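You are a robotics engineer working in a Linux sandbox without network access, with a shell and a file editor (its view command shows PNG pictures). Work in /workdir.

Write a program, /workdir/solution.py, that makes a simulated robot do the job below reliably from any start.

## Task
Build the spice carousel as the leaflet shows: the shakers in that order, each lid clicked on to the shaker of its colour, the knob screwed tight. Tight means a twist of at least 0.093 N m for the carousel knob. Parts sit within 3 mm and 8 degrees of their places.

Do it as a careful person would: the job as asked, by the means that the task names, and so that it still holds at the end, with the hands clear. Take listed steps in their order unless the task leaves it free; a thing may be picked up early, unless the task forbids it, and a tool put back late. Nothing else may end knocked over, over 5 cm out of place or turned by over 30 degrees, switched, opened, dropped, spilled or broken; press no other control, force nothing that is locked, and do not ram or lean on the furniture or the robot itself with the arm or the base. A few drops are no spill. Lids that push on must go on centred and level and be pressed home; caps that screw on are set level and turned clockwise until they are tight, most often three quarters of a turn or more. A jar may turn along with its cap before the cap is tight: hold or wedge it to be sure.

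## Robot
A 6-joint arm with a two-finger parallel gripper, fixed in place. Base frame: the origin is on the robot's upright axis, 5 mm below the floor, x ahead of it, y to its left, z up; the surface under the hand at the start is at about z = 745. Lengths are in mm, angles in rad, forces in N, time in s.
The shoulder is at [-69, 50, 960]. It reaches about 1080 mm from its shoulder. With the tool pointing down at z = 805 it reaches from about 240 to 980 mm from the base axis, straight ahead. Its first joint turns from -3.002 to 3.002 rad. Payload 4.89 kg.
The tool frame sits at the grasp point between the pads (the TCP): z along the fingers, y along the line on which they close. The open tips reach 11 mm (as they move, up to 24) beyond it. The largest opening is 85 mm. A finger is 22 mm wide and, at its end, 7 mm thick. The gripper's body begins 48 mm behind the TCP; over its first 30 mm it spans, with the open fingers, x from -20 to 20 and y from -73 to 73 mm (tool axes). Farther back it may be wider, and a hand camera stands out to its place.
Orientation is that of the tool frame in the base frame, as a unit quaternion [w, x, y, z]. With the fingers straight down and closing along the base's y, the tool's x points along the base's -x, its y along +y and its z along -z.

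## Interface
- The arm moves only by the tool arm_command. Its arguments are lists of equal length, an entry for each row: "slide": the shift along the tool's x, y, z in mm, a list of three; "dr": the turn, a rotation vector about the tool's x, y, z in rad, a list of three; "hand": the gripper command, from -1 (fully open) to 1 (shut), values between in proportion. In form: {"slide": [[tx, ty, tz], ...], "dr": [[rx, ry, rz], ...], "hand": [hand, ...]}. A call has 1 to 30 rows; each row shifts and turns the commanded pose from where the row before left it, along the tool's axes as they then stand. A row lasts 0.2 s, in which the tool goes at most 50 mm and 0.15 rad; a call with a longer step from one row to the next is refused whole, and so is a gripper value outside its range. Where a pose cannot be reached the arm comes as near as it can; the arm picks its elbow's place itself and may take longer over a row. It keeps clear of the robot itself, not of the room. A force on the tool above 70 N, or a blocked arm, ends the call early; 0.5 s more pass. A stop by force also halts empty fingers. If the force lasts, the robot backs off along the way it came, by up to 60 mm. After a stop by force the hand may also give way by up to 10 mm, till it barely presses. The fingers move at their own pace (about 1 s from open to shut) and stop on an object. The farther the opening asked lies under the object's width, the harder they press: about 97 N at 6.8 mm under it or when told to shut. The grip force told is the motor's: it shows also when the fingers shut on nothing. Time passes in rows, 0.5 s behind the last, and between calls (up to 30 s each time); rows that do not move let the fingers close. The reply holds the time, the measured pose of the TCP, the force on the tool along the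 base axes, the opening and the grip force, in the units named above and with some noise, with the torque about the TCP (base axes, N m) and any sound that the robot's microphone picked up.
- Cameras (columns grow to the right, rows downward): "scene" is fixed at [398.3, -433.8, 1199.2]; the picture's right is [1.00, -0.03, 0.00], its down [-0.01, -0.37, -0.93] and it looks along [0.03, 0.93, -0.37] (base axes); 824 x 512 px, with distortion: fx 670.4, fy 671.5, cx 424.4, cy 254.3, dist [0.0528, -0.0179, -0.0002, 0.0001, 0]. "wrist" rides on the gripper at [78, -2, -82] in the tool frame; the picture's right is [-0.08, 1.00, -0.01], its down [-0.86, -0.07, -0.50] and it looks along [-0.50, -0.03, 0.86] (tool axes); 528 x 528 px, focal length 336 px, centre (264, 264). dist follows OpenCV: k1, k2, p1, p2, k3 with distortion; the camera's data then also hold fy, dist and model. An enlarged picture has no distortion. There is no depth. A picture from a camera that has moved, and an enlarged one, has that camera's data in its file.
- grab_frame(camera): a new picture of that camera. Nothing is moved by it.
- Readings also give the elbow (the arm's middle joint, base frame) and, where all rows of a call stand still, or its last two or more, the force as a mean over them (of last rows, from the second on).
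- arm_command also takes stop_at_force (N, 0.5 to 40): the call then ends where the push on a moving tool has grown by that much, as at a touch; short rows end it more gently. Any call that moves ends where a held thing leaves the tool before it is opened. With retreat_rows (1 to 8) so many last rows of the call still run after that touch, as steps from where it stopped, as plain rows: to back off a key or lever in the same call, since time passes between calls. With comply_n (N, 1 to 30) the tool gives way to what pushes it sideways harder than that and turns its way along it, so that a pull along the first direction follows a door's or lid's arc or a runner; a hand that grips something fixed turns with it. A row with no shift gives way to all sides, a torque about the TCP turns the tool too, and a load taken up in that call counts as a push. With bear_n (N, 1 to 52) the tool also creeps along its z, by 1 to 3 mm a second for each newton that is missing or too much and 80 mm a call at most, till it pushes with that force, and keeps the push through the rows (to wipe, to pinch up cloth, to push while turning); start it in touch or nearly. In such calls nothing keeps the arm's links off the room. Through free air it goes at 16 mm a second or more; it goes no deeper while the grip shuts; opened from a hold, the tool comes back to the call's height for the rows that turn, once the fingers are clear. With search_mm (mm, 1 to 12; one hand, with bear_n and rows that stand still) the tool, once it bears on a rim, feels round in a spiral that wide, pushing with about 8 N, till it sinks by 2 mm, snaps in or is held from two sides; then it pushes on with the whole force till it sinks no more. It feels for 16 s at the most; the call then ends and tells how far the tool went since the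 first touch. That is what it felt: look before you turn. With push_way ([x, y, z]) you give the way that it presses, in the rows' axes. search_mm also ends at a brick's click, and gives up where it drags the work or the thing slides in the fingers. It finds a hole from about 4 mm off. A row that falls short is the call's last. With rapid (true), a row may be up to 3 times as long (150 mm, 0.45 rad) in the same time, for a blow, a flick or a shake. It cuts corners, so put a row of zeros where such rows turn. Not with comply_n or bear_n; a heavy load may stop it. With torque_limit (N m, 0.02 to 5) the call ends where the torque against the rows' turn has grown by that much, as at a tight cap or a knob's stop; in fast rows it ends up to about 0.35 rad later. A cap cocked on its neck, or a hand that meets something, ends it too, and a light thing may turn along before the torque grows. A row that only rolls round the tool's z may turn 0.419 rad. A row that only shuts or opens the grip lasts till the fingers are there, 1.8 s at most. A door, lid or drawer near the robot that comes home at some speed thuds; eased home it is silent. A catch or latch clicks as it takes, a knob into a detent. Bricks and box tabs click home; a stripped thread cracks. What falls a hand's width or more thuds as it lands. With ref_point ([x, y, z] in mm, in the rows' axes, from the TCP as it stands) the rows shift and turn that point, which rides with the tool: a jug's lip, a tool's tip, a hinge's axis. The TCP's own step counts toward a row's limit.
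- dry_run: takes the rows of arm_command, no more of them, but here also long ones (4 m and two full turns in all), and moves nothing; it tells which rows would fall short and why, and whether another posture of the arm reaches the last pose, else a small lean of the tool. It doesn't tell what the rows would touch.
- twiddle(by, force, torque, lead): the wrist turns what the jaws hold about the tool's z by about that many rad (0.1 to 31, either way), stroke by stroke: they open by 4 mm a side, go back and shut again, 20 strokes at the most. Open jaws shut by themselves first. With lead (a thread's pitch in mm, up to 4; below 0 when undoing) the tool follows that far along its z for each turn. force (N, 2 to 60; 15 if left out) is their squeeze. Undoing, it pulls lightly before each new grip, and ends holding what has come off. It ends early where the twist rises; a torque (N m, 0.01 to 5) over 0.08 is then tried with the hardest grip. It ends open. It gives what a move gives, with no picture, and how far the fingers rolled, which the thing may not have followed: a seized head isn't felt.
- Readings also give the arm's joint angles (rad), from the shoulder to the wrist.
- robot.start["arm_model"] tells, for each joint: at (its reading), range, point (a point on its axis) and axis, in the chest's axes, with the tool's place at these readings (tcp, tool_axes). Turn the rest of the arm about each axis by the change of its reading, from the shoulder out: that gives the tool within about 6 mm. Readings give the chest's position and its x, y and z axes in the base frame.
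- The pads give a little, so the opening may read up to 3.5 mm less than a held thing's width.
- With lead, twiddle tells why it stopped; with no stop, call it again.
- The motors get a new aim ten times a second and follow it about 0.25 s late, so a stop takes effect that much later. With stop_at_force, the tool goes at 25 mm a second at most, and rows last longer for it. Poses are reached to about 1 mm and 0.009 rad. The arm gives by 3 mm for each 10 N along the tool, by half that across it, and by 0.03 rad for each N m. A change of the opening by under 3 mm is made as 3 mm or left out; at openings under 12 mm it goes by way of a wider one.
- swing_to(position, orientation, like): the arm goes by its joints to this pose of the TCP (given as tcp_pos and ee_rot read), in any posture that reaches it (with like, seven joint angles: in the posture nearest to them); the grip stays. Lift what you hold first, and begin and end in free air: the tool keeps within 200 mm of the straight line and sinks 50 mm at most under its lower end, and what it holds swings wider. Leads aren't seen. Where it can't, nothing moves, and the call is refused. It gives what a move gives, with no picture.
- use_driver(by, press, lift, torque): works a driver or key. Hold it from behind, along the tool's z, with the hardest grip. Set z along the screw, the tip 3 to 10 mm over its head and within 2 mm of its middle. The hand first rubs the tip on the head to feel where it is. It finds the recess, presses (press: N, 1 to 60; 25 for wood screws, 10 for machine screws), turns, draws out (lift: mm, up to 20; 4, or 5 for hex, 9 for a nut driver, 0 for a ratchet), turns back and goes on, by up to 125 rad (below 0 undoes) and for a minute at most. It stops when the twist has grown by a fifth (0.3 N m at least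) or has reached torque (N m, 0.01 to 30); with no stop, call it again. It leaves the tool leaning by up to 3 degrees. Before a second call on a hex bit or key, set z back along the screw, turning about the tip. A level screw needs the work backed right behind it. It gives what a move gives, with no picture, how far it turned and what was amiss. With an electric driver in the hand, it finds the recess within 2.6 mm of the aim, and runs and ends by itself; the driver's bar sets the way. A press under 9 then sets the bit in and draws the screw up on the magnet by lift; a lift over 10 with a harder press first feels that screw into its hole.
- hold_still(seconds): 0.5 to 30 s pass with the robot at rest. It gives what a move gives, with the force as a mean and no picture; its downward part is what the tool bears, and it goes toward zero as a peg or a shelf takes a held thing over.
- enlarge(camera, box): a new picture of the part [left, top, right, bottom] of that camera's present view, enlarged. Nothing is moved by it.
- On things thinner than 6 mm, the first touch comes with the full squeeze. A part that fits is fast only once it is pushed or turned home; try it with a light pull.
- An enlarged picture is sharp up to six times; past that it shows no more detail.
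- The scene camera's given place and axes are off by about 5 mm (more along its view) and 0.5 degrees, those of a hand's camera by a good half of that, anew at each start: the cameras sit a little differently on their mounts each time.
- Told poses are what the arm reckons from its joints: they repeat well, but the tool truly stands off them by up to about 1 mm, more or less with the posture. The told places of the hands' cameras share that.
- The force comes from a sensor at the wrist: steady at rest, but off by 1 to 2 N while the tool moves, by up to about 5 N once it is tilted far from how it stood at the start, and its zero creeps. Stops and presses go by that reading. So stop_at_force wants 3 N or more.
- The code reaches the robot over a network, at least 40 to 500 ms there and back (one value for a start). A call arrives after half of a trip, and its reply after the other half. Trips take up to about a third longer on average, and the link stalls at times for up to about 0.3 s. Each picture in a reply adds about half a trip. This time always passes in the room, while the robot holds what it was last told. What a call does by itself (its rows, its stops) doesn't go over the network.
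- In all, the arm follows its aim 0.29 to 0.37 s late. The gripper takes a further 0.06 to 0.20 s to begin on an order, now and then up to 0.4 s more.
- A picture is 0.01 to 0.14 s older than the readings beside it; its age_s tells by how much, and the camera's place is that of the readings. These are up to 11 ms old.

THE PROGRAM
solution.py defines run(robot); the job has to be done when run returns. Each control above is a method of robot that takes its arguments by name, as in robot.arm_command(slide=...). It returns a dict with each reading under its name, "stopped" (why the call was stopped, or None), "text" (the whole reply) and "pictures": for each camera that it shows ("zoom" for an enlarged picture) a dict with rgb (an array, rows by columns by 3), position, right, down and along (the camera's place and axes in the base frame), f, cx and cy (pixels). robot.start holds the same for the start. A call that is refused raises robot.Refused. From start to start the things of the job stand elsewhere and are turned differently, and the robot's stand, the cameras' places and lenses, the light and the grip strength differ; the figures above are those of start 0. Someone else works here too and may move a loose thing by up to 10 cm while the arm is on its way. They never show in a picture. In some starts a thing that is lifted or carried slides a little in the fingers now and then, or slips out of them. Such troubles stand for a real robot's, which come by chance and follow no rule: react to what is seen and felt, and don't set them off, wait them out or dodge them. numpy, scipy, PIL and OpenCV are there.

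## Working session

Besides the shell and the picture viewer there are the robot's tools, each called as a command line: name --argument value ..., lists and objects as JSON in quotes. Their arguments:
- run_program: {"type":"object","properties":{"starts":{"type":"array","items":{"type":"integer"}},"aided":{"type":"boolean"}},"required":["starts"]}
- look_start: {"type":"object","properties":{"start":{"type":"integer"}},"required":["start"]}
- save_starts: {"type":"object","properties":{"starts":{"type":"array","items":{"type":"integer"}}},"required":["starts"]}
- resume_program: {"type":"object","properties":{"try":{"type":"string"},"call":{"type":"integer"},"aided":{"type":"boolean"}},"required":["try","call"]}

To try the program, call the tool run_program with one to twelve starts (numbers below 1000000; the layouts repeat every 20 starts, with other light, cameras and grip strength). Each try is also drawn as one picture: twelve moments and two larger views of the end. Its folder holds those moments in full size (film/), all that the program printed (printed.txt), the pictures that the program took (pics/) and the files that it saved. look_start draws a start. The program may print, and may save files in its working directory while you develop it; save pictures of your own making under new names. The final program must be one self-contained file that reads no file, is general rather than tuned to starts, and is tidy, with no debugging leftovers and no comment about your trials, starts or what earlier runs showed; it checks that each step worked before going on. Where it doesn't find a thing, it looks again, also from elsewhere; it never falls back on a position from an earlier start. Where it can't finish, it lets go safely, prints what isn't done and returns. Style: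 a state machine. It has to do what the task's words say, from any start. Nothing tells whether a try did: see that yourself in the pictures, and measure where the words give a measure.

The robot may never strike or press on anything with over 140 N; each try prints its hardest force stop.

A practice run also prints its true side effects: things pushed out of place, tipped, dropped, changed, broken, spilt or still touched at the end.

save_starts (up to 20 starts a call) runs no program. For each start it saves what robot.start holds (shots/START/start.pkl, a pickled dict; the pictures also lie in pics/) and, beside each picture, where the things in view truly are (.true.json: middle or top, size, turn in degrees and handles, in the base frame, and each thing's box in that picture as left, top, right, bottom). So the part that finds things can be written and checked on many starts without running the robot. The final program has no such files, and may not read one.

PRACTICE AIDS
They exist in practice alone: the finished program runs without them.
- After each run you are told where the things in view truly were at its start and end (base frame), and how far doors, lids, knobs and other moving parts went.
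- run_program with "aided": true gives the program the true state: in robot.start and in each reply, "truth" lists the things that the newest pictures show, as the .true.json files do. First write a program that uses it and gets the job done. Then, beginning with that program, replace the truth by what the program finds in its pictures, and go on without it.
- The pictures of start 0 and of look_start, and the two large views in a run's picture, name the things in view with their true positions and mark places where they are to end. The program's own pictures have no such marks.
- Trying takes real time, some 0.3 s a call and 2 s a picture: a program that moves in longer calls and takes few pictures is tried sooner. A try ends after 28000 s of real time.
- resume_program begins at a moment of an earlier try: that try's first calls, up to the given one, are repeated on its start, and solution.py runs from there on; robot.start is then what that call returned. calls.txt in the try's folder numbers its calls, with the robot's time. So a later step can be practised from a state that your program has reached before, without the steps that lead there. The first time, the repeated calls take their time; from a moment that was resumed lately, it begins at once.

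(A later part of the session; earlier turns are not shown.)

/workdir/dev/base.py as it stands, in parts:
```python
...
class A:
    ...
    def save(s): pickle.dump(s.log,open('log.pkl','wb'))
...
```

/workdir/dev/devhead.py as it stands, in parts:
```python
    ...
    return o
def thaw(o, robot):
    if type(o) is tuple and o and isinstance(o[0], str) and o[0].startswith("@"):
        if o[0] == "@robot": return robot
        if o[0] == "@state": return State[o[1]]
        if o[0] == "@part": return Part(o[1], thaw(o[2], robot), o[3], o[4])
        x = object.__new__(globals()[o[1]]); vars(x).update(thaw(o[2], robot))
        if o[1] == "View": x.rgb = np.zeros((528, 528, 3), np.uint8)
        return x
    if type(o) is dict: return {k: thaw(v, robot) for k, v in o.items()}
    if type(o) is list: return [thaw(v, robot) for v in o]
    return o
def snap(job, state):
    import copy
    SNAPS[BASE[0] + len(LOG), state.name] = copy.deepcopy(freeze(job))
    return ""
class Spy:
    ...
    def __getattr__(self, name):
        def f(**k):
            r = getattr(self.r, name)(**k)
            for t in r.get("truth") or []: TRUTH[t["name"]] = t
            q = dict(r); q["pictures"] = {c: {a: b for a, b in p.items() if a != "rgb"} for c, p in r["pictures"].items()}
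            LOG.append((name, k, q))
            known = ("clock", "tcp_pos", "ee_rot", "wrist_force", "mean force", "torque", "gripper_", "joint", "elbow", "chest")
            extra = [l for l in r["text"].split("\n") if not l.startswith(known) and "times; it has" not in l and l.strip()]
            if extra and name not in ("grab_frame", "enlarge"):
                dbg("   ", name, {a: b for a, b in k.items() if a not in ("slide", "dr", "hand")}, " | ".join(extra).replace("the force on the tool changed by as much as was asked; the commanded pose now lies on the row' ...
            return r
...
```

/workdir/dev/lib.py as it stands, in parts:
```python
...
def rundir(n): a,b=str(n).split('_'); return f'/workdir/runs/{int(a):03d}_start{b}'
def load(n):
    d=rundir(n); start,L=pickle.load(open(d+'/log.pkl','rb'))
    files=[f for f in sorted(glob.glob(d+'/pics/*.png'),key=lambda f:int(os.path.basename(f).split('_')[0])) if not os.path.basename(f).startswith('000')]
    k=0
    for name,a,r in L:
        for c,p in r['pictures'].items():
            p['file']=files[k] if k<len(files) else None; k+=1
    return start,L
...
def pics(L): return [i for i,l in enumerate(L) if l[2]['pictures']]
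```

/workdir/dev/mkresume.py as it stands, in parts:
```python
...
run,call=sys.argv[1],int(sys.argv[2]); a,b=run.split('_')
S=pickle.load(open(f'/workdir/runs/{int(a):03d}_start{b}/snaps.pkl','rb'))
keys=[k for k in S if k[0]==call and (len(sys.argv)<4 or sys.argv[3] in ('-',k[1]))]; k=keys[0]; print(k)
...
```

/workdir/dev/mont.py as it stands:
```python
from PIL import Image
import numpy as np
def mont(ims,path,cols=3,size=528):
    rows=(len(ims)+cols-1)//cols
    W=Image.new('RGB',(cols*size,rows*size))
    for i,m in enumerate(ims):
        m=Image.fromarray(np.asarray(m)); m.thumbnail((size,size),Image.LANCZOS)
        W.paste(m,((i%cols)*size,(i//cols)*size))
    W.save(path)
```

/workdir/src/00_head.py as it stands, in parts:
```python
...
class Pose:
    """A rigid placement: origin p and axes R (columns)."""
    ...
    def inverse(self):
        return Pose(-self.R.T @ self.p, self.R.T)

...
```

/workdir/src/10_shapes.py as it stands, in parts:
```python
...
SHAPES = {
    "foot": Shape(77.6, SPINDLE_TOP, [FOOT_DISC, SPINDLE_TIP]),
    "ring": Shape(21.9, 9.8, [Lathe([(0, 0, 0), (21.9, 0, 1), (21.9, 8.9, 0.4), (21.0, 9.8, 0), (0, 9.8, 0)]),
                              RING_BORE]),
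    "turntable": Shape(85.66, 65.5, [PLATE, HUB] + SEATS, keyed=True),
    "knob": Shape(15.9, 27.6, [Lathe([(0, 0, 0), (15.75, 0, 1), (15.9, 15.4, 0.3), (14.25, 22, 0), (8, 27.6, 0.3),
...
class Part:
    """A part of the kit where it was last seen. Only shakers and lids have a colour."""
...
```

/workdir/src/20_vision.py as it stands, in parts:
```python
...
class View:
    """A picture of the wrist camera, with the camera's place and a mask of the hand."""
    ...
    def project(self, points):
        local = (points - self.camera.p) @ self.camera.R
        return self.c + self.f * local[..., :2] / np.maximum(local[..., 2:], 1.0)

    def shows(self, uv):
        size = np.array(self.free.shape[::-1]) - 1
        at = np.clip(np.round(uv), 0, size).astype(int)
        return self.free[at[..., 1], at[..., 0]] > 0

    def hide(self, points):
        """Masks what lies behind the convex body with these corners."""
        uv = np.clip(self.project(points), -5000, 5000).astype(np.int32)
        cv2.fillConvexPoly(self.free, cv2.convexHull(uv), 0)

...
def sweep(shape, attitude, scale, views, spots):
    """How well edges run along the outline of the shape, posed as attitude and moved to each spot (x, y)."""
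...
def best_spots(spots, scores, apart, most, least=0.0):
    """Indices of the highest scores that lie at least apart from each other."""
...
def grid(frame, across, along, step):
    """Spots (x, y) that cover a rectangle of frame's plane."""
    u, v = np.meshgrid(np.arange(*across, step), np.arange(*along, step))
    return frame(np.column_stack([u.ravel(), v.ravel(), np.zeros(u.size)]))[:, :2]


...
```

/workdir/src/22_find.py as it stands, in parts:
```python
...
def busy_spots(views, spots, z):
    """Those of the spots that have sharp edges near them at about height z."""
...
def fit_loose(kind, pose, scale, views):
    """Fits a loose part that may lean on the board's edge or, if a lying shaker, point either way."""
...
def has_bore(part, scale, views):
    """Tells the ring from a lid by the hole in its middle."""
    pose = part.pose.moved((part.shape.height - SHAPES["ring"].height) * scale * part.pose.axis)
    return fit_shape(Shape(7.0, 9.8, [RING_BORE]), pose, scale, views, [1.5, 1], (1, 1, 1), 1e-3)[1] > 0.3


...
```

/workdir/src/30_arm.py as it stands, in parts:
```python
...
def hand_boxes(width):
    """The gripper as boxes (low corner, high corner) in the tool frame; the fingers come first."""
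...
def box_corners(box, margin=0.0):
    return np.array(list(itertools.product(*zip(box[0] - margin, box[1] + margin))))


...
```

```bash
cd /workdir && seg(){ awk -v a=$2 -v b=$3 '{n=substr($1,2)+0} n>=a&&n<=b' runs/$1/dbg.txt | grep -v -E 'held kept|STATE|tint|stop_at_force' | cut -c1-${4:-170}; echo; }; seg 013_start1 300 327; seg 013_start12 296 340; seg 013_start12 425 436; seg 013_start13 35 66 110; seg 013_start13 203 239; seg 013_start2 290 322; echo 'awk -v a=$2 -v b=$3 '"'"'{n=substr($1,2)+0} n>=a&&n<=b'"'"' /workdir/runs/$1/dbg.txt | grep -v -E "${5:-held kept|STATE|tint|stop_at_force}" | cut -c1-${4:-170}; echo' > dev/seg; chmod +x dev/seg
```

```text
[302] locate blue shaker [726.87 448.58 758.34] 90.78 0.82 moved [-1.32 -0.1   0.38] above board 12.02
[302] grasp [766.16 421.83 767.49] slant 36.34 roll 1.1 56.83 False 102.56
[304] last look [0.4  0.61 0.  ] 0.86
[308] hold blue shaker [32.08  1.14 36.04] [-0.81 -0.   -0.58] -> [31.8   0.19 36.01] [-0.81 -0.   -0.58] 0.9 39.5 40.83
[310] hold blue shaker [31.8   0.19 36.01] [-0.81 -0.   -0.58] -> [31.72  0.17 36.18] [-0.81 -0.   -0.58] 0.88 39.5 40.83
[312] set down 0.77
[320] locate blue shaker [572.92 497.25 747.37] 0.68 0.68 moved [-0.29  0.34  0.28] above board 1.05
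[320] grasp [573.31 496.75 795.04] slant 0.0 roll 0.01 56.83 True 68.87
[322] last look [-0.22  0.56 -0.01] 0.69
[327] hold blue shaker [-0.63  0.23 47.74] [ 0. -0. -1.] -> [-0.45  0.22 48.05] [ 0.  0. -1.] 0.73 40.1 40.83
[327] SETBACK CARRY blue shaker the blue shaker can't be put in place as it is held

[297] locate yellow shaker [ 609.61 -181.81  747.7 ] 2.81 0.63 moved [ 1.2  -0.63 -0.74] above board 7.85
[297] grasp [ 607.16 -180.93  795.7 ] slant 0.0 roll 0.03 57.64 True 49.85
[299] last look [-0.01  0.43  0.01] 0.68
[304] hold yellow shaker [ 0.57  0.   48.76] [ 0. -0. -1.] -> [ 0.66 -0.06 48.7 ] [ 0. -0. -1.] 0.56 41.2 41.64
[306] sight turntable [-0.2   0.22 -0.  ] 0.34 0.63
[308] hold yellow shaker [ 0.66 -0.06 48.7 ] [ 0. -0. -1.] -> [ 0.75  0.01 48.54] [ 0.  0. -1.] 0.6 41.2 41.64
[310] lined up [ 0.09  0.29 -0.48] [-0.9 -0.2 -0.7]
[311] lowered 6.8 [-0.5 -0.2  0.9]
[312] hold yellow shaker [ 0.75  0.01 48.54] [ 0.  0. -1.] -> [ 0.87 -0.02 48.34] [ 0.  0. -1.] 0.59 41.2 41.64
[312] SETBACK LOWER yellow shaker it sticks
[317] track turntable [ 0.19 -0.43  0.26] 0.31 0.63
[319] sight turntable [-0.01  0.46 -0.  ] 0.15 0.63
[321] hold yellow shaker [ 0.87 -0.02 48.34] [ 0.  0. -1.] -> [ 0.93  0.02 48.3 ] [ 0.  0. -1.] 0.61 41.2 41.64
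[322] lined up [-0.5  -0.27 -0.15] [-0.6 -0.2 -0.3]
[323] lowered 7.34 [-0.6  0.   1.1]
[324] hold yellow shaker [ 0.93  0.02 48.3 ] [ 0.  0. -1.] -> [ 1.03 -0.02 48.17] [ 0.  0. -1.] 0.59 41.2 41.64
[324] SETBACK LOWER yellow shaker it sticks
[327] hold yellow shaker [ 1.03 -0.02 48.17] [ 0.  0. -1.] -> [ 0.02 -0.02 55.92] [-0.01  0.   -1.  ] 0.82 41.2 41.64
[329] set down 0.74
[337] locate yellow shaker [ 684.53 -178.03  740.33] 0.45 0.75 moved [-0.52  0.45 -0.26] above board 0.48
[337] grasp [ 684.86 -178.27  788.39] slant 0.0 roll 0.07 57.64 True 52.86
[339] last look [ 0.26  0.16 -0.01] 0.79

[429] locate blue shaker [ 670.1  -340.7   732.58] 0.23 0.75 moved [-0.55  0.98 -0.47] above board -7.27
[429] grasp [ 669.9  -340.6   780.64] slant 0.0 roll 0.03 57.64 True 32.64
[431] last look [ 0.32  0.14 -0.01] 0.77
[436] hold blue shaker [-0.07  0.98 48.73] [ 0. -0. -1.] -> [-0.04  0.02 48.9 ] [ 0.  0. -1.] 0.78 40.8 41.64
[436] SETBACK CARRY blue shaker the blue shaker can't be put in place as it is held

[35] map turntable [322. 719. 788.] t0 q0.45; ring [284. 515. 768.] t102 q0.42; knob [368. 472. 768.] t5 q0.55
[41] locate ring [287.67 521.97 759.71] 102.54 0.15 moved [ 0.99  2.84 -8.83] above board 5.77
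[41] SETBACK LOCATE ring the ring is not where it was seen
[57] map turntable [323. 719. 787.] t0 q0.45; ring [235. 531. 758.] t9 q0.74; knob [368. 473. 768.] t5 q0.54; 
[63] locate ring [236.49 532.49 752.07] 12.3 0.75 moved [ 0.72  1.34 -0.9 ] above board -1.87
[63] grasp [236.33 532.33 778.27] slant 15.2 roll 0.36 59.67 True 63.12
[65] last look [ 0.03  0.17 -0.01] 0.71

[206] locate red shaker [591.32 240.71 767.4 ] 90.1 0.64 moved [-0.43  0.47  0.8 ] above board 13.46
[206] grasp [564.64 198.46 775.73] slant 44.27 roll 0.67 58.87 False 92.93
[208] last look [ 0.5   0.32 -0.03] 0.75
[213] hold red shaker [-28.27   0.82  40.72] [ 0.72  0.   -0.7 ] -> [-24.17  -0.06  35.56] [ 0.72 -0.   -0.69] 0.86 41.5 42.87
[214]     arm_command {} stopped in row 10: the held thing left the tool; the commanded pose is now the measured one [627.4, 268.9, 881.0] [0.3, -0.5, 0.1] [0.07, 0.03, -
[214] SETBACK SET_DOWN red shaker the arm did not get there: stopped in row 10: the held thing left the tool; the commanded pose is now the measured one
[231] map red shaker [534. 254. 781.] t179 q0.56; green shaker [784. 471. 789.] t1 q0.62; yellow shaker [507. 346. 789.] t1 q0.54; black shaker [766. 404. 789.] t1 q0.60;
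[237] locate red shaker [533.36 253.65 812.39] 179.66 0.73 moved [-0.93  0.65 -1.34] above board 58.45
[237] grasp [541.16 256.84 796.04] slant 45.12 roll 0.06 58.87 False 10.18
[239] last look [0. 0. 0.] 0.0
[239] SETBACK PICK red shaker the red shaker has moved

[293] locate blue shaker [333.92 653.39 758.11] 0.97 0.68 moved [-0.28 -0.82 -0.16] above board 0.1
[293] grasp [334.16 654.25 805.66] slant 0.0 roll 0.04 56.6 True 45.12
[295] last look [-0.04  0.09  0.  ] 0.73
[298]     arm_command {} stopped in row 6: the held thing left the tool; the commanded pose is now the measured one [333.9, 653.3, 887.3] [-0.4, -0.2, -0.3] [0.04, -0.04,
[298] SETBACK PICK blue shaker the arm did not get there: stopped in row 6: the held thing left the tool; the commanded pose is now the measured one
[315] map blue shaker [337. 652. 790.] t1 q0.76; red lid [783. 588. 765.] t6 q0.78; green lid [442. 476. 761.] t13 q0.73; yellow lid [202. 671. 762.] t5 q0.82; black lid 
[321] locate blue shaker [337.16 651.95 758.67] 0.72 0.7 moved [-0.06 -0.69  0.16] above board 0.66
[321] grasp [337.27 652.61 806.22] slant 0.0 roll 0.03 56.6 True 42.54
```

```bash
cd /workdir && cat >> dev/lib.py <<'EOF'

_dh=open('/workdir/dev/devhead.py').read(); exec(_dh[_dh.index('def thaw'):_dh.index('def snap')])
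def job_at(run,call):
    S=pickle.load(open(rundir(run)+'/snaps.pkl','rb')); k=[k for k in S if k[0]<=call][-1]; return thaw(S[k],None)
def views_in(run,a,b):
    s,L=load(run); j=job_at(run,a); base=min(k[0] for k in pickle.load(open(rundir(run)+'/snaps.pkl','rb')))
    out=[]
    for i in pics(L):
        if a<=i+base<b:
            p=dict(list(L[i][2]['pictures'].values())[0]); p['rgb']=np.array(Image.open(p['file']).convert('RGB'))
            w=[s['gripper_width']]+[r['gripper_width'] for n,_,r in L[:i] if 'gripper_width' in r]
            v=View(p,j.arm.mount_error); v.tool=v.told@j.arm.told_mount.inverse()
            for bx in hand_boxes(w[-1])[:-3]: v.hide(v.tool(box_corners(bx,1.0)))
            out.append(v)
    return j,out
EOF
cat > dev/t7.py <<'EOF'
exec(open('dev/lib.py').read())
j,V=views_in('13_13',19,35); w=j.world
sp=grid(w.frame,(-480,750),(-400,330),3.0); b=busy_spots(V,sp,w.board+15); d=np.linalg.norm(b-[236,532],axis=1); print(len(V),len(b),d.min())
for kind in('ring','lid'):
  for lev in (0,-8.5):
    sc=sweep(SHAPES[kind],Pose([0,0,w.board+lev]),w.scale,V,b); print(kind,lev,sc[d<15].max(),[round(sc[i],2) for i in best_spots(b,sc,25,24)])
near=[v for v in V if v.shows(v.project(np.array([236,532,756.])))]
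p,q=fit_loose('ring',Pose([236,532,752]),w.scale,near); print(p.p,np.degrees(p.tilt),q,has_bore(Part('ring',p),w.scale,near),len(near))
ims=[]
for v in near:
    u=v.project(p.p).astype(int); ims.append(cv2.resize(np.pad(v.rgb,((40,40),(40,40),(0,0)))[u[1]:u[1]+80,u[0]:u[0]+80],(320,320),interpolation=cv2.INTER_CUBIC))
Image.fromarray(np.hstack(ims)).save('v/r.png')
EOF
python3 dev/t7.py; dev/seg 013_start1 104 190 120 'held kept|STATE|tint|arm_command'| grep -E 'stroke|inspect'
```

```text
8 29625 1.858610227884525
ring 0 0.6914374245081255 [np.float64(0.69), np.float64(0.55), np.float64(0.47), np.float64(0.46), np.float64(0.43), np.float64(0.43), np.float64(0.37), np.float64(0.36), np.float64(0.35), np.float64(0.33), np.float64(0.33), np.float64(0.25), np.float64(0.24), np.float64(0.22), np.float64(0.22), np.float64(0.2), np.float64(0.2), np.float64(0.2), np.float64(0.18), np.float64(0.16), np.float64(0.16), np.float64(0.14), np.float64(0.14), np.float64(0.13)]
ring -8.5 0.575737070856678 [np.float64(0.58), np.float64(0.38), np.float64(0.33), np.float64(0.32), np.float64(0.32), np.float64(0.31), np.float64(0.3), np.float64(0.3), np.float64(0.29), np.float64(0.29), np.float64(0.29), np.float64(0.22), np.float64(0.2), np.float64(0.19), np.float64(0.19), np.float64(0.18), np.float64(0.18), np.float64(0.18), np.float64(0.16), np.float64(0.14), np.float64(0.13), np.float64(0.13), np.float64(0.13), np.float64(0.12)]
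lid 0 0.6620560727359628 [np.float64(0.78), np.float64(0.77), np.float64(0.74), np.float64(0.7), np.float64(0.7), np.float64(0.66), np.float64(0.51), np.float64(0.5), np.float64(0.5), np.float64(0.5), np.float64(0.47), np.float64(0.32), np.float64(0.31), np.float64(0.31), np.float64(0.31), np.float64(0.28), np.float64(0.27), np.float64(0.22), np.float64(0.18), np.float64(0.18), np.float64(0.17), np.float64(0.17), np.float64(0.17), np.float64(0.17)]
lid -8.5 0.6459957779734701 [np.float64(0.65), np.float64(0.56), np.float64(0.55), np.float64(0.52), np.float64(0.48), np.float64(0.48), np.float64(0.48), np.float64(0.46), np.float64(0.44), np.float64(0.42), np.float64(0.4), np.float64(0.31), np.float64(0.3), np.float64(0.27), np.float64(0.27), np.float64(0.24), np.float64(0.24), np.float64(0.23), np.float64(0.23), np.float64(0.19), np.float64(0.18), np.float64(0.17), np.float64(0.17), np.float64(0.16)]
[236.04 531.25 753.38] 10.734252197423698 0.7418235270756706 True 2
[111] stroke [-0.05  0.03 -1.9 ] 2.15 [-0.6 -1.2  3.2]
[116] stroke [ 0.45 -0.47 -0.77] 4.2 [-0.1 -0.4  3.5]
[121] stroke [ 0.15  0.23 -1.13] 4.21 [-0.6 -1.2  4.4]
[126] stroke [ 0.25  0.23 -0.5 ] 4.21 [ 0.4 -0.4  5.1]
[131] stroke [ 0.25  0.23 -0.46] 4.2 [ 0.  -1.4  3.7]
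[136] stroke [ 0.25 -0.17 -1.22] 4.21 [-0.5 -0.7  4.9]
[141] stroke [-0.05  0.23 -1.49] 4.21 [-0.4  0.   3.4]
[146] stroke [ 0.25 -0.47 -1.25] 4.19 [-0.6 -0.7  3.4]
[151] stroke [ 0.35 -0.67 -1.02] 4.21 [ 2.3 -0.9  1.8]
[156] stroke [ 0.15  0.23 -0.28] 4.2 [-0.6 -0.7  5.6]
[161] stroke [ 0.15 -0.47 -0.54] 4.2 [ 3.2 -0.3  3.5]
[166] stroke [ 0.05  0.63 -0.11] 1.66 [0.4 0.4 1.3]
[178] inspect knob [-0.39  0.5   0.8 ] 0.2 0.71
```

```bash
cd /workdir && wc -l src/*.py && cat src/00_head.py src/10_shapes.py
```

```text
  113 src/00_head.py
  117 src/10_shapes.py
  248 src/20_vision.py
  233 src/22_find.py
  188 src/30_arm.py
  296 src/40_plan.py
  502 src/50_job.py
    2 src/90_run.py
 1699 total
"""Builds the spice carousel: bearing ring, turntable, knob, shakers, lids.

All parts are solids of revolution. They are found, and measured on the table,
in the hand and in their places, by fitting their outlines to pictures of the
wrist camera. Lengths are in mm, angles in rad, forces in N.
"""
import collections
import enum
import functools
import itertools

import cv2
import numpy as np
from scipy import ndimage
from scipy.optimize import linear_sum_assignment, minimize
from scipy.spatial.transform import Rotation

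UP = np.array([0.0, 0.0, 1.0])
COLOURS = ("red", "green", "yellow", "black", "blue")
TABLE_GUESS = 745.0  # only to begin the search; the real heights are measured
TIGHTENINGS = ((8, 0.2), (14, 0.15), (4, 0.12))  # push and twist (N m), in turn while pads or foot slip
MOST_SETBACKS = 8  # in one step of the leaflet
SEEN = 0.35  # the share of a part's outline that has to lie on edges
NARROWING = (4, 3, 2, 2, 1.5, 1, 1, 0.5, 0.5)  # how far from an outline its edges are sought, round by round


# ---------------------------------------------------------------- geometry

def unit(v):
    v = np.asarray(v, float)
    return v / np.maximum(np.linalg.norm(v, axis=-1, keepdims=True), 1e-12)


def turn(rotvec):
    return Rotation.from_rotvec(rotvec).as_matrix()


def rotvec_of(matrix):
    return Rotation.from_matrix(matrix).as_rotvec()


def angle_between(a, b):
    return float(np.arctan2(np.linalg.norm(np.cross(a, b)), np.dot(a, b)))


def align(a, b):
    """The least rotation that takes direction a to direction b."""
    axis = np.cross(a, b)
    if np.linalg.norm(axis) < 1e-9:
        axis = np.cross(a, [0.6, 0.8, 0.0])
    return turn(unit(axis) * angle_between(a, b))


def heading(angle):
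    return np.array([np.cos(angle), np.sin(angle), 0.0])


def bearing(v):
    return float(np.arctan2(v[1], v[0]))


def wrap(angle):
    return (angle + np.pi) % (2 * np.pi) - np.pi


def level_distance(a, b):
    return float(np.hypot(a[0] - b[0], a[1] - b[1]))


def at_height(point, z):
    return np.array([point[0], point[1], z])


def tool_down(yaw, lean=0.0):
    """Tool axes with the fingers down and the camera looking toward heading yaw.

    A positive lean swings the camera up over the fingers.
    """
    return turn(UP * yaw) @ np.diag([-1.0, 1.0, -1.0]) @ turn([0.0, lean, 0.0])


class Pose:
    """A rigid placement: origin p and axes R (columns)."""

    def __init__(self, p, R=None):
        self.p = np.array(p, float)
        self.R = np.eye(3) if R is None else np.array(R, float)

    def __matmul__(self, other):
        return Pose(self.p + self.R @ other.p, self.R @ other.R)

    def __call__(self, points):
        return np.asarray(points, float) @ self.R.T + self.p

    def inverse(self):
        return Pose(-self.R.T @ self.p, self.R.T)

    def moved(self, shift):
        return Pose(self.p + shift, self.R)

    def toward(self, other, share):
        spin = rotvec_of(self.R.T @ other.R)
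        return Pose(self.p + share * (other.p - self.p), self.R @ turn(share * spin))

    @property
    def axis(self):
        return self.R[:, 2]

    @property
    def tilt(self):
        return angle_between(self.axis, UP)


# ------------------------------------------------------------------ shapes

class Lathe:
    """A surface of revolution, from rows of (radius, height, crease).

    The rows run outward along the underside, up the wall and inward over the
    top. crease weighs a corner as an edge when it is not on the silhouette;
    the rim of a hole has a negative one and is seen only from its open side.
    """

    def __init__(self, rows, centre=(0.0, 0.0)):
        self.rows = np.array(rows, float)
        self.centre = np.array([centre[0], centre[1], 0.0])

    def outline(self, eye, spacing):
        """Points, tangents and weights of the edges that are seen from eye."""
        r, h, crease = self.rows.T
        out, up = unit(np.column_stack([np.diff(h), -np.diff(r)])).T
        eye = eye - self.centre
        away, side = np.hypot(eye[0], eye[1]), bearing(eye)
        pieces = []
        for i in range(1, len(r) - 1):
            count = int(np.clip(2 * np.pi * r[i] / spacing, 16, 160))
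            phi = (np.arange(count) + 0.5) * 2 * np.pi / count
            below, above = (out[j] * (away * np.cos(phi - side) - r[i])
                            + up[j] * (eye[2] - h[i]) > 0 for j in (i - 1, i))
            weight = np.where(below & above, abs(crease[i]), 0.0)
            if crease[i] >= 0:
                weight[below != above] = 1.0
            else:
                face = below if abs(up[i - 1]) > abs(up[i]) else above
                weight[face] = -crease[i]
            c, s, zero = np.cos(phi), np.sin(phi), np.zeros(count)
            pieces.append(np.column_stack([r[i] * c, r[i] * s, h[i] + zero, -s, c, zero, weight])[weight > 0])
        for j in np.flatnonzero(out > 0.05):
            cosine = (r[j] - up[j] * (eye[2] - h[j]) / out[j]) / max(away, 1e-6)
            length = np.hypot(r[j + 1] - r[j], h[j + 1] - h[j])
            count = int(length * away / np.linalg.norm(eye) / spacing + 0.5)
            if abs(cosine) >= 1 or count == 0:
                continue
            share = (np.arange(count)[:, None] + 0.5) / count
            for phi in (side - np.arccos(cosine), side + np.arccos(cosine)):
                a, b = (r[k] * heading(phi) + h[k] * UP for k in (j, j + 1))
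                pieces.append(np.column_stack([a + share * (b - a), np.tile(np.append(unit(b - a), 1.0), (count, 1))]))
        edges = np.vstack(pieces)
        edges[:, :3] += self.centre
        return edges


class Shape:
    """A part at its nominal size; its origin is the middle of its underside."""

    def __init__(self, radius, height, surfaces, keyed=False):
        self.radius, self.height, self.surfaces, self.keyed = radius, height, surfaces, keyed

    def outline(self, pose, scale, eye, spacing):
        eye = pose.inverse()(eye) / scale
        edges = np.vstack([surface.outline(eye, spacing) for surface in self.surfaces])
        return pose(edges[:, :3] * scale), edges[:, 3:6] @ pose.R.T, edges[:, 6]


FOOT_TOP, SPINDLE_TOP = 24.8, 120.0
SEAT_CIRCLE, SEAT_FLOOR, SEAT_RIM = 56.85, 7.9, 21.0
HUB_RADIUS = 14.4
KNOB_SEAT, LID_SEAT = 106.5, 57.0
KNOB_TRAVEL, LID_TRAVEL = 7.0, 2.0  # how far they stand proud until they are fastened
THREAD_PITCH = 1.25
BOARD_THICKNESS = 8.5

FOOT_DISC = Lathe([(0, 3.8, 0), (77.6, 3.8, 1), (77.6, 21.6, 0.4), (74.5, FOOT_TOP, 0.4), (0, FOOT_TOP, 0)])
SPINDLE_TIP = Lathe([(3.85, 108, 0), (3.85, 118.8, 0), (2.7, SPINDLE_TOP, 0.5), (0, SPINDLE_TOP, 0)])
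PLATE = Lathe([(0, 0, 0), (85.66, 0, 1), (85.66, 6.7, 0.3), (84.6, SEAT_FLOOR, 0), (0, SEAT_FLOOR, 0)])
HUB = Lathe([(HUB_RADIUS, 30, 0), (HUB_RADIUS, 64.8, 0.6), (13.7, 65.5, 0), (6.9, 65.5, -0.3),
             (5.35, 63.9, -0.7), (5.35, 0, 0)])
SEATS = [Lathe([(25.6, 7.8, 0), (25.6, SEAT_FLOOR, 1), (25.6, 20.1, 0.2), (22.1, 20.1, -0.7), (22.1, SEAT_FLOOR, 0)],
               SEAT_CIRCLE * heading(k * 2 * np.pi / 5)) for k in range(5)]
RING_BORE = Lathe([(12, 9.8, 0), (7.0, 9.8, -0.5), (5.55, 8.3, -1), (5.55, 0, 0)])
LABEL = Lathe([(21.5, 16.9, 0), (21.5, 17, 1), (21.5, 46.8, 1), (21.5, 46.9, 0)])
SPICE_TOP = Lathe([(16.8, 56.5, 0), (16.8, 59.7, 0.6), (0, 59.7, 0)])
SPICE_BODY = [Lathe([(0, 2.4, 0), (20.2, 2.4, 0.3), (20.2, 15, 0)]), Lathe([(20.2, 48, 0), (20.2, 52.5, 0), (16.8, 56.5, 0)])]
GLASS = [Lathe([(0, 0, 0), (21.3, 0, 0), (21.3, 15, 0)]), Lathe([(21.3, 48, 0), (21.3, 53, 0), (17.7, 57, 0)]),
         Lathe([(17.7, 57, 0), (17.7, 66, 0), (0, 66, 0)])]

SHAPES = {
    "foot": Shape(77.6, SPINDLE_TOP, [FOOT_DISC, SPINDLE_TIP]),
    "ring": Shape(21.9, 9.8, [Lathe([(0, 0, 0), (21.9, 0, 1), (21.9, 8.9, 0.4), (21.0, 9.8, 0), (0, 9.8, 0)]),
                              RING_BORE]),
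    "turntable": Shape(85.66, 65.5, [PLATE, HUB] + SEATS, keyed=True),
    "knob": Shape(15.9, 27.6, [Lathe([(0, 0, 0), (15.75, 0, 1), (15.9, 15.4, 0.3), (14.25, 22, 0), (8, 27.6, 0.3),
                                      (0, 27.6, 0)])]),
    "shaker": Shape(21.5, 66.6, [LABEL, SPICE_TOP]),
    "lid": Shape(21.7, 15.0, [Lathe([(0, 0, 0), (21.4, 0, 1), (21.66, 13.5, 0.3), (20.2, 15, 0.2), (0, 15, 0)])]),
}
FILLED_SHAKER = Shape(21.5, 66.6, [LABEL, SPICE_TOP] + SPICE_BODY)
SHAKER_ENDS = Shape(21.5, 66.6, [SPICE_TOP] + SPICE_BODY + GLASS)


class Part:
    """A part of the kit where it was last seen. Only shakers and lids have a colour."""

    def __init__(self, kind, pose, quality=0.0, colour=None):
        self.kind, self.pose, self.quality, self.colour = kind, pose, quality, colour
        self.shape = SHAPES[kind]

    @property
    def name(self):
        return f"{self.colour} {self.kind}" if self.colour else self.kind

    def middle(self, scale):
        return self.pose.p + 0.5 * self.shape.height * scale * self.pose.axis


def pivoted(pose, height, axis):
    """The pose turned to this axis about the point at height on its own."""
    return Pose(pose.p + height * (pose.axis - axis), align(pose.axis, axis) @ pose.R)
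```

```bash
cd /workdir && cat src/20_vision.py
```

```text
# ------------------------------------------------------------------ vision

def sample(image, uv):
    """Bilinear samples of image at pixel places uv (any shape by 2)."""
    grid = np.asarray(uv, np.float32).reshape(len(uv), -1, 2)
    values = cv2.remap(image, grid, None, cv2.INTER_LINEAR, borderMode=cv2.BORDER_REPLICATE)
    return values.reshape(uv.shape[:-1] + image.shape[2:])


class View:
    """A picture of the wrist camera, with the camera's place and a mask of the hand."""

    def __init__(self, picture, mount_error):
        self.rgb = picture["rgb"]
        axes = np.column_stack([picture["right"], picture["down"], picture["along"]])
        self.told = Pose(picture["position"], Rotation.from_matrix(axes).as_matrix())
        self.camera = self.told @ mount_error
        self.f = picture["f"]
        self.c = np.array([picture["cx"], picture["cy"]]) - 0.5
        self.free = np.zeros(self.rgb.shape[:2], np.uint8)
        self.free[3:-3, 3:-3] = 1
        smooth = cv2.GaussianBlur(self.rgb.astype(np.float32), (0, 0), 0.9)
        tone = np.log(smooth + 0.25 * np.median(smooth) + 5)
        self.tone = tone - 0.55 * tone.mean(axis=2, keepdims=True)

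    def project(self, points):
        local = (points - self.camera.p) @ self.camera.R
        return self.c + self.f * local[..., :2] / np.maximum(local[..., 2:], 1.0)

    def shows(self, uv):
        size = np.array(self.free.shape[::-1]) - 1
        at = np.clip(np.round(uv), 0, size).astype(int)
        return self.free[at[..., 1], at[..., 0]] > 0

    def hide(self, points):
        """Masks what lies behind the convex body with these corners."""
        uv = np.clip(self.project(points), -5000, 5000).astype(np.int32)
        cv2.fillConvexPoly(self.free, cv2.convexHull(uv), 0)

    def pixel_size(self, point):
        return float(np.linalg.norm(point - self.camera.p) / self.f)

    def grain(self):
        """For each pixel, the doubled angle of its edge's normal (cosine, sine), and whether it is unmasked."""
        gx, gy = (cv2.Sobel(self.tone, cv2.CV_32F, i, 1 - i, scale=0.125) for i in (1, 0))
        field = np.dstack([(gx * gx - gy * gy).sum(axis=2), 2 * (gx * gy).sum(axis=2)])
        power = np.linalg.norm(field, axis=2)
        field /= (0.75 * power + 0.25 * cv2.dilate(power, np.ones((5, 5))) + 0.028 ** 2)[..., None]
        return np.dstack([cv2.GaussianBlur(field, (0, 0), 0.6), np.ones_like(power)]) * self.free[..., None]


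class EdgeMatch:
    """For each outline point of a shape, the nearest clear edge across it in one view."""

    def __init__(self, view, shape, pose, scale, reach):
        self.pixel = view.pixel_size(pose.p)
        points, tangents, weight = shape.outline(pose, scale, view.camera.p, max(1.2, 2.0 * self.pixel))
        uv = view.project(points)
        along = unit(view.project(points + 0.1 * tangents) - uv)
        normal = np.column_stack([along[:, 1], -along[:, 0]])
        width = max(reach / self.pixel, 1.2)
        seen = view.shows(uv)
        self.whole = weight.sum()
        self.points, self.normal, self.weight = points[seen], normal[seen], weight[seen]
        self.offset = self.strength = np.zeros(0)
        if not seen.any():
            return
        steps = np.linspace(-1, 1, 2 * int(min(1.5 * width, 40)) + 7) * (1.5 * width + 2)
        line = uv[seen, None] + steps[:, None] * self.normal[:, None]
        across, aside = 0.8 * self.normal[:, None], 1.2 * along[seen, None]
        across = across * max(1.0, steps[1] - steps[0])
        a, b, c, d = (sample(view.tone, line + i * across + j * aside) for i in (1, -1) for j in (1, -1))
        edge = (np.linalg.norm(a + b - c - d, axis=2) - 0.7 * np.linalg.norm(a - b + c - d, axis=2)) / 2
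        edge = np.maximum(edge, 0) * view.shows(line)
        left, middle, right = edge[:, :-2], edge[:, 1:-1], edge[:, 2:]
        merit = np.sqrt(middle) * np.exp(-0.5 * (steps[1:-1] / width) ** 2) * (middle >= left) * (middle > right)
        best = (np.arange(len(edge)), merit.argmax(axis=1))
        bend = np.maximum(2 * middle[best] - left[best] - right[best], 1e-9)
        fine = np.clip(0.5 * (right[best] - left[best]) / bend, -0.5, 0.5)
        self.offset = steps[1:-1][best[1]] + fine * (steps[1] - steps[0])
        self.strength = (merit[best] > 0) * middle[best] ** 2 / (middle[best] ** 2 + 0.04 ** 2)

    def support(self):
        """Summed weight of the points that lie on an edge."""
        tolerance = 0.7 + 0.25 / self.pixel
        return float(np.sum(self.weight * self.strength * np.exp(-0.5 * (self.offset / tolerance) ** 2)))

    def equations(self, view, pose, scale, reach):
        """Weighted rows for a change of [place, turn, scale, camera's place, camera's turn]."""
        local = (self.points - view.camera.p) @ view.camera.R
        depth = local[:, 2:]
        slope = np.column_stack([self.normal, -np.sum(self.normal * local[:, :2] / depth, axis=1)]) * view.f / depth
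        pull, arm = slope @ view.camera.R.T, self.points - pose.p
        rows = np.column_stack([pull, np.cross(arm, pull) @ pose.R, np.sum(arm * pull, axis=1) / scale,
                                -slope, np.cross(slope, local)])
        spread = max(0.6 * reach / self.pixel, 0.6)
        trust = np.sqrt(self.weight * self.strength) / (1 + (self.offset / spread) ** 2) / (3 * spread)
        return rows * trust[:, None], self.offset * trust


def fit_shape(shape, pose, scale, views, reaches, play=(20.0, 20.0, 20.0), tilt_play=0.3, frame=None):
    """Moves pose until the shape's outline lies on the edges of all views.

    reaches are the search widths of the rounds. play (along the axes of frame)
    and tilt_play say how far from the given pose the part is expected to be.
    Returns the pose and the share of the visible outline that lies on edges.
    """
    first = pose
    frame = np.eye(3) if frame is None else frame
    stiff = np.zeros((6, 6))
    stiff[:3, :3] = frame.T / np.array(play)[:, None]
    stiff[3:, 3:] = np.diag([1 / tilt_play, 1 / tilt_play, 1.0 if shape.keyed else 1e3])
    for reach in reaches:
        gone = np.concatenate([pose.p - first.p, rotvec_of(first.R.T @ pose.R)])
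        systems = [EdgeMatch(v, shape, pose, scale, reach).equations(v, pose, scale, reach) for v in views]
        rows = np.vstack([s[0][:, :6] for s in systems] + [stiff])
        step = np.linalg.lstsq(rows, np.concatenate([s[1] for s in systems] + [-stiff @ gone]), rcond=None)[0]
        pose = Pose(pose.p + step[:3], pose.R @ turn(step[3:]))
    return pose, fit_quality(shape, pose, scale, views)


def fit_quality(shape, pose, scale, views):
    matches = [EdgeMatch(view, shape, pose, scale, 0.5) for view in views]
    visible = sum(m.weight.sum() for m in matches)
    least = 0.4 * min(len(views), 3) * np.mean([m.whole for m in matches])
    return sum(m.support() for m in matches) / max(visible, least, 1e-6)


def sweep(shape, attitude, scale, views, spots):
    """How well edges run along the outline of the shape, posed as attitude and moved to each spot (x, y)."""
    scores = np.zeros(len(spots))
    _, tiles = np.unique(np.floor(spots / 60), axis=0, return_inverse=True)
    for members in ndimage.value_indices(tiles.ravel()).values():
        shifts = np.pad(spots[members], ((0, 0), (0, 1)))
        centre = shifts.mean(axis=0)
        pose, total, visible = attitude.moved(centre), 0.0, 0.0
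        for view in views:
            near = view.project(pose.p + (shape.radius + 30) * np.vstack([np.eye(3), -np.eye(3)]))
            if not view.shows(near).any():
                continue
            points, tangents, weight = shape.outline(pose, scale, view.camera.p, 3.5)
            along = unit(view.project(points + 0.1 * tangents) - view.project(points))
            weight = weight / weight.sum()
            template = -weight[:, None] * np.column_stack([along[:, 0] ** 2 - along[:, 1] ** 2, 2 * along.prod(axis=1)])
            grain = sample(view.grain, view.project(points + (shifts - centre)[:, None]))
            total = total + np.einsum("spk,pk->s", grain[..., :2], template)
            visible = visible + grain[..., 2] @ weight
        scores[members] = total / np.maximum(visible, 0.75 * min(len(views), 2))
    return scores


def best_spots(spots, scores, apart, most, least=0.0):
    """Indices of the highest scores that lie at least apart from each other."""
    scores, chosen = scores.copy(), []
    while len(chosen) < most and len(scores) and scores.max() > least:
        chosen.append(int(scores.argmax()))
        scores[np.linalg.norm(spots - spots[chosen[-1]], axis=1) < apart] = -np.inf
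    return chosen


def grid(frame, across, along, step):
    """Spots (x, y) that cover a rectangle of frame's plane."""
    u, v = np.meshgrid(np.arange(*across, step), np.arange(*along, step))
    return frame(np.column_stack([u.ravel(), v.ravel(), np.zeros(u.size)]))[:, :2]


def disc_points(radius, height, inner=0.0):
    """Points spread evenly over a disc or annulus."""
    k = np.arange(60)
    r = np.sqrt(inner ** 2 + (radius ** 2 - inner ** 2) * (k + 0.5) / len(k))
    return np.column_stack([r * np.cos(2.4 * k), r * np.sin(2.4 * k), np.full(len(k), height)])


def colour_at(view, points):
    """The median colour at those of the points that the view shows; None if it shows too few."""
    uv = view.project(points)
    uv = uv[view.shows(uv)]
    return np.median(sample(view.rgb, uv), axis=0) if len(uv) > 0.4 * len(points) else None


def tint(rgb):
    """Red and blue against green, on a scale that does not depend on brightness."""
    red, green, blue = np.log(np.asarray(rgb, float).T + 7)
    return np.array([red - green, blue - green]).T


def find_foot(view, frame, height):
    """The pale, colourless disc in one overview, with its quality; its height is only as good as the scale."""
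    shape, spots, found = Shape(77.6, FOOT_TOP, [FOOT_DISC]), grid(frame, (-400, 400), (-200, 400), 4.0), []
    for z in height + np.array([-30, 0, 30]):
        for i in best_spots(spots, sweep(shape, Pose([0, 0, z]), 0.97, [view], spots), 40, 3, 0.1):
            pose, quality = fit_shape(shape, Pose([*spots[i], z]), 0.97, [view], [5, 4, 3, 2, 2], (20, 20, 40), 1e-3)
            face = colour_at(view, pose(disc_points(65, FOOT_TOP)))
            around = colour_at(view, pose(disc_points(110, 0, inner=90)))
            if quality > 0.3 and face is not None and around is not None and np.diff(tint(face) - tint(around)) > 0.15:
                found.append((pose, quality))
    return max(found, key=lambda f: f[1], default=(None, 0.0))


def calibrate(views, foot, ray):
    """Fits the foot's place, the kit's scale and the wrist camera's mounting error to views from all round.

    The foot is known to lie near the given pose, but less well along ray.
    """
    shape, scale, error = SHAPES["foot"], 0.97, Pose([0, 0, 0])
    foot = max((fit_shape(shape, foot.moved(d * ray), scale, views, [8, 6, 4, 3, 2], tilt_play=1e-3)
                for d in range(-48, 49, 12)), key=lambda fit: fit[1])[0]
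    free = [0, 1, 2, 6, 7, 8, 9, 10, 11, 12]
    stiff = np.diag([1e-3] * 3 + [10.0] + [0.3] * 3 + [200.0] * 3)
    for reach in (8, 6, 5, 4, 3, 3, 2, 2, 1.5, 1.5, 1, 1, 1, 0.7, 0.7, 0.5, 0.5, 0.5):
        gone = np.concatenate([np.zeros(3), [scale - 0.97], error.p, rotvec_of(error.R)])
        systems = [EdgeMatch(v, shape, foot, scale, reach).equations(v, foot, scale, reach) for v in views]
        rows = np.vstack([s[0][:, free] for s in systems] + [stiff])
        step = np.linalg.lstsq(rows, np.concatenate([s[1] for s in systems] + [-stiff @ gone]), rcond=None)[0]
        foot, scale, error = foot.moved(step[:3]), scale + step[3], error @ Pose(step[4:7], turn(step[7:]))
        for view in views:
            view.camera = view.told @ error
    return foot, scale, error, min(fit_quality(shape, foot, scale, [view]) for view in views)


def edge_strength(views, lines, across):
    """The mean step in tone across each of these lines of points, toward across, over all views."""
    total, count = 0.0, 1e-6
    for view in views:
        uv = view.project(lines)
        step = sample(view.tone, view.project(lines + across)) - sample(view.tone, view.project(lines - across))
        seen = view.shows(uv)
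        total = total + (np.clip(step, -0.25, 0.25) * seen[..., None]).sum(axis=1)
        count = count + seen.sum(axis=1)
    return np.linalg.norm(total, axis=1) / count


def find_board(views, foot):
    """The board's frame (at the foot, y away from the robot) and its bounds (left, right, front, back)."""
    def edge(frame, side, distances, half_length):
        out = frame.R @ side
        lines = frame.p + distances[:, None, None] * out + np.linspace(-1, 1, 90)[:, None] * half_length * np.cross(UP, out)
        strength = edge_strength(views, lines, 2.0 * out)
        return strength.max(), distances[strength.argmax()]

    short, long = np.arange(100.0, 220.0), np.arange(260.0, 420.0)
    frames = [Pose(foot.p, turn(UP * (bearing(foot.p) - np.pi / 2 + a))) for a in np.arange(-0.45, 0.45, 0.008)]
    frame = max(frames, key=lambda f: edge(f, [0, -1, 0], short[::2], 280)[0] + edge(f, [0, 1, 0], short[::2], 280)[0])
    return frame, np.array([-edge(frame, [-1, 0, 0], long, 120)[1], edge(frame, [1, 0, 0], long, 120)[1],
                            -edge(frame, [0, -1, 0], short, 280)[1], edge(frame, [0, 1, 0], short[:48], 320)[1]])
```

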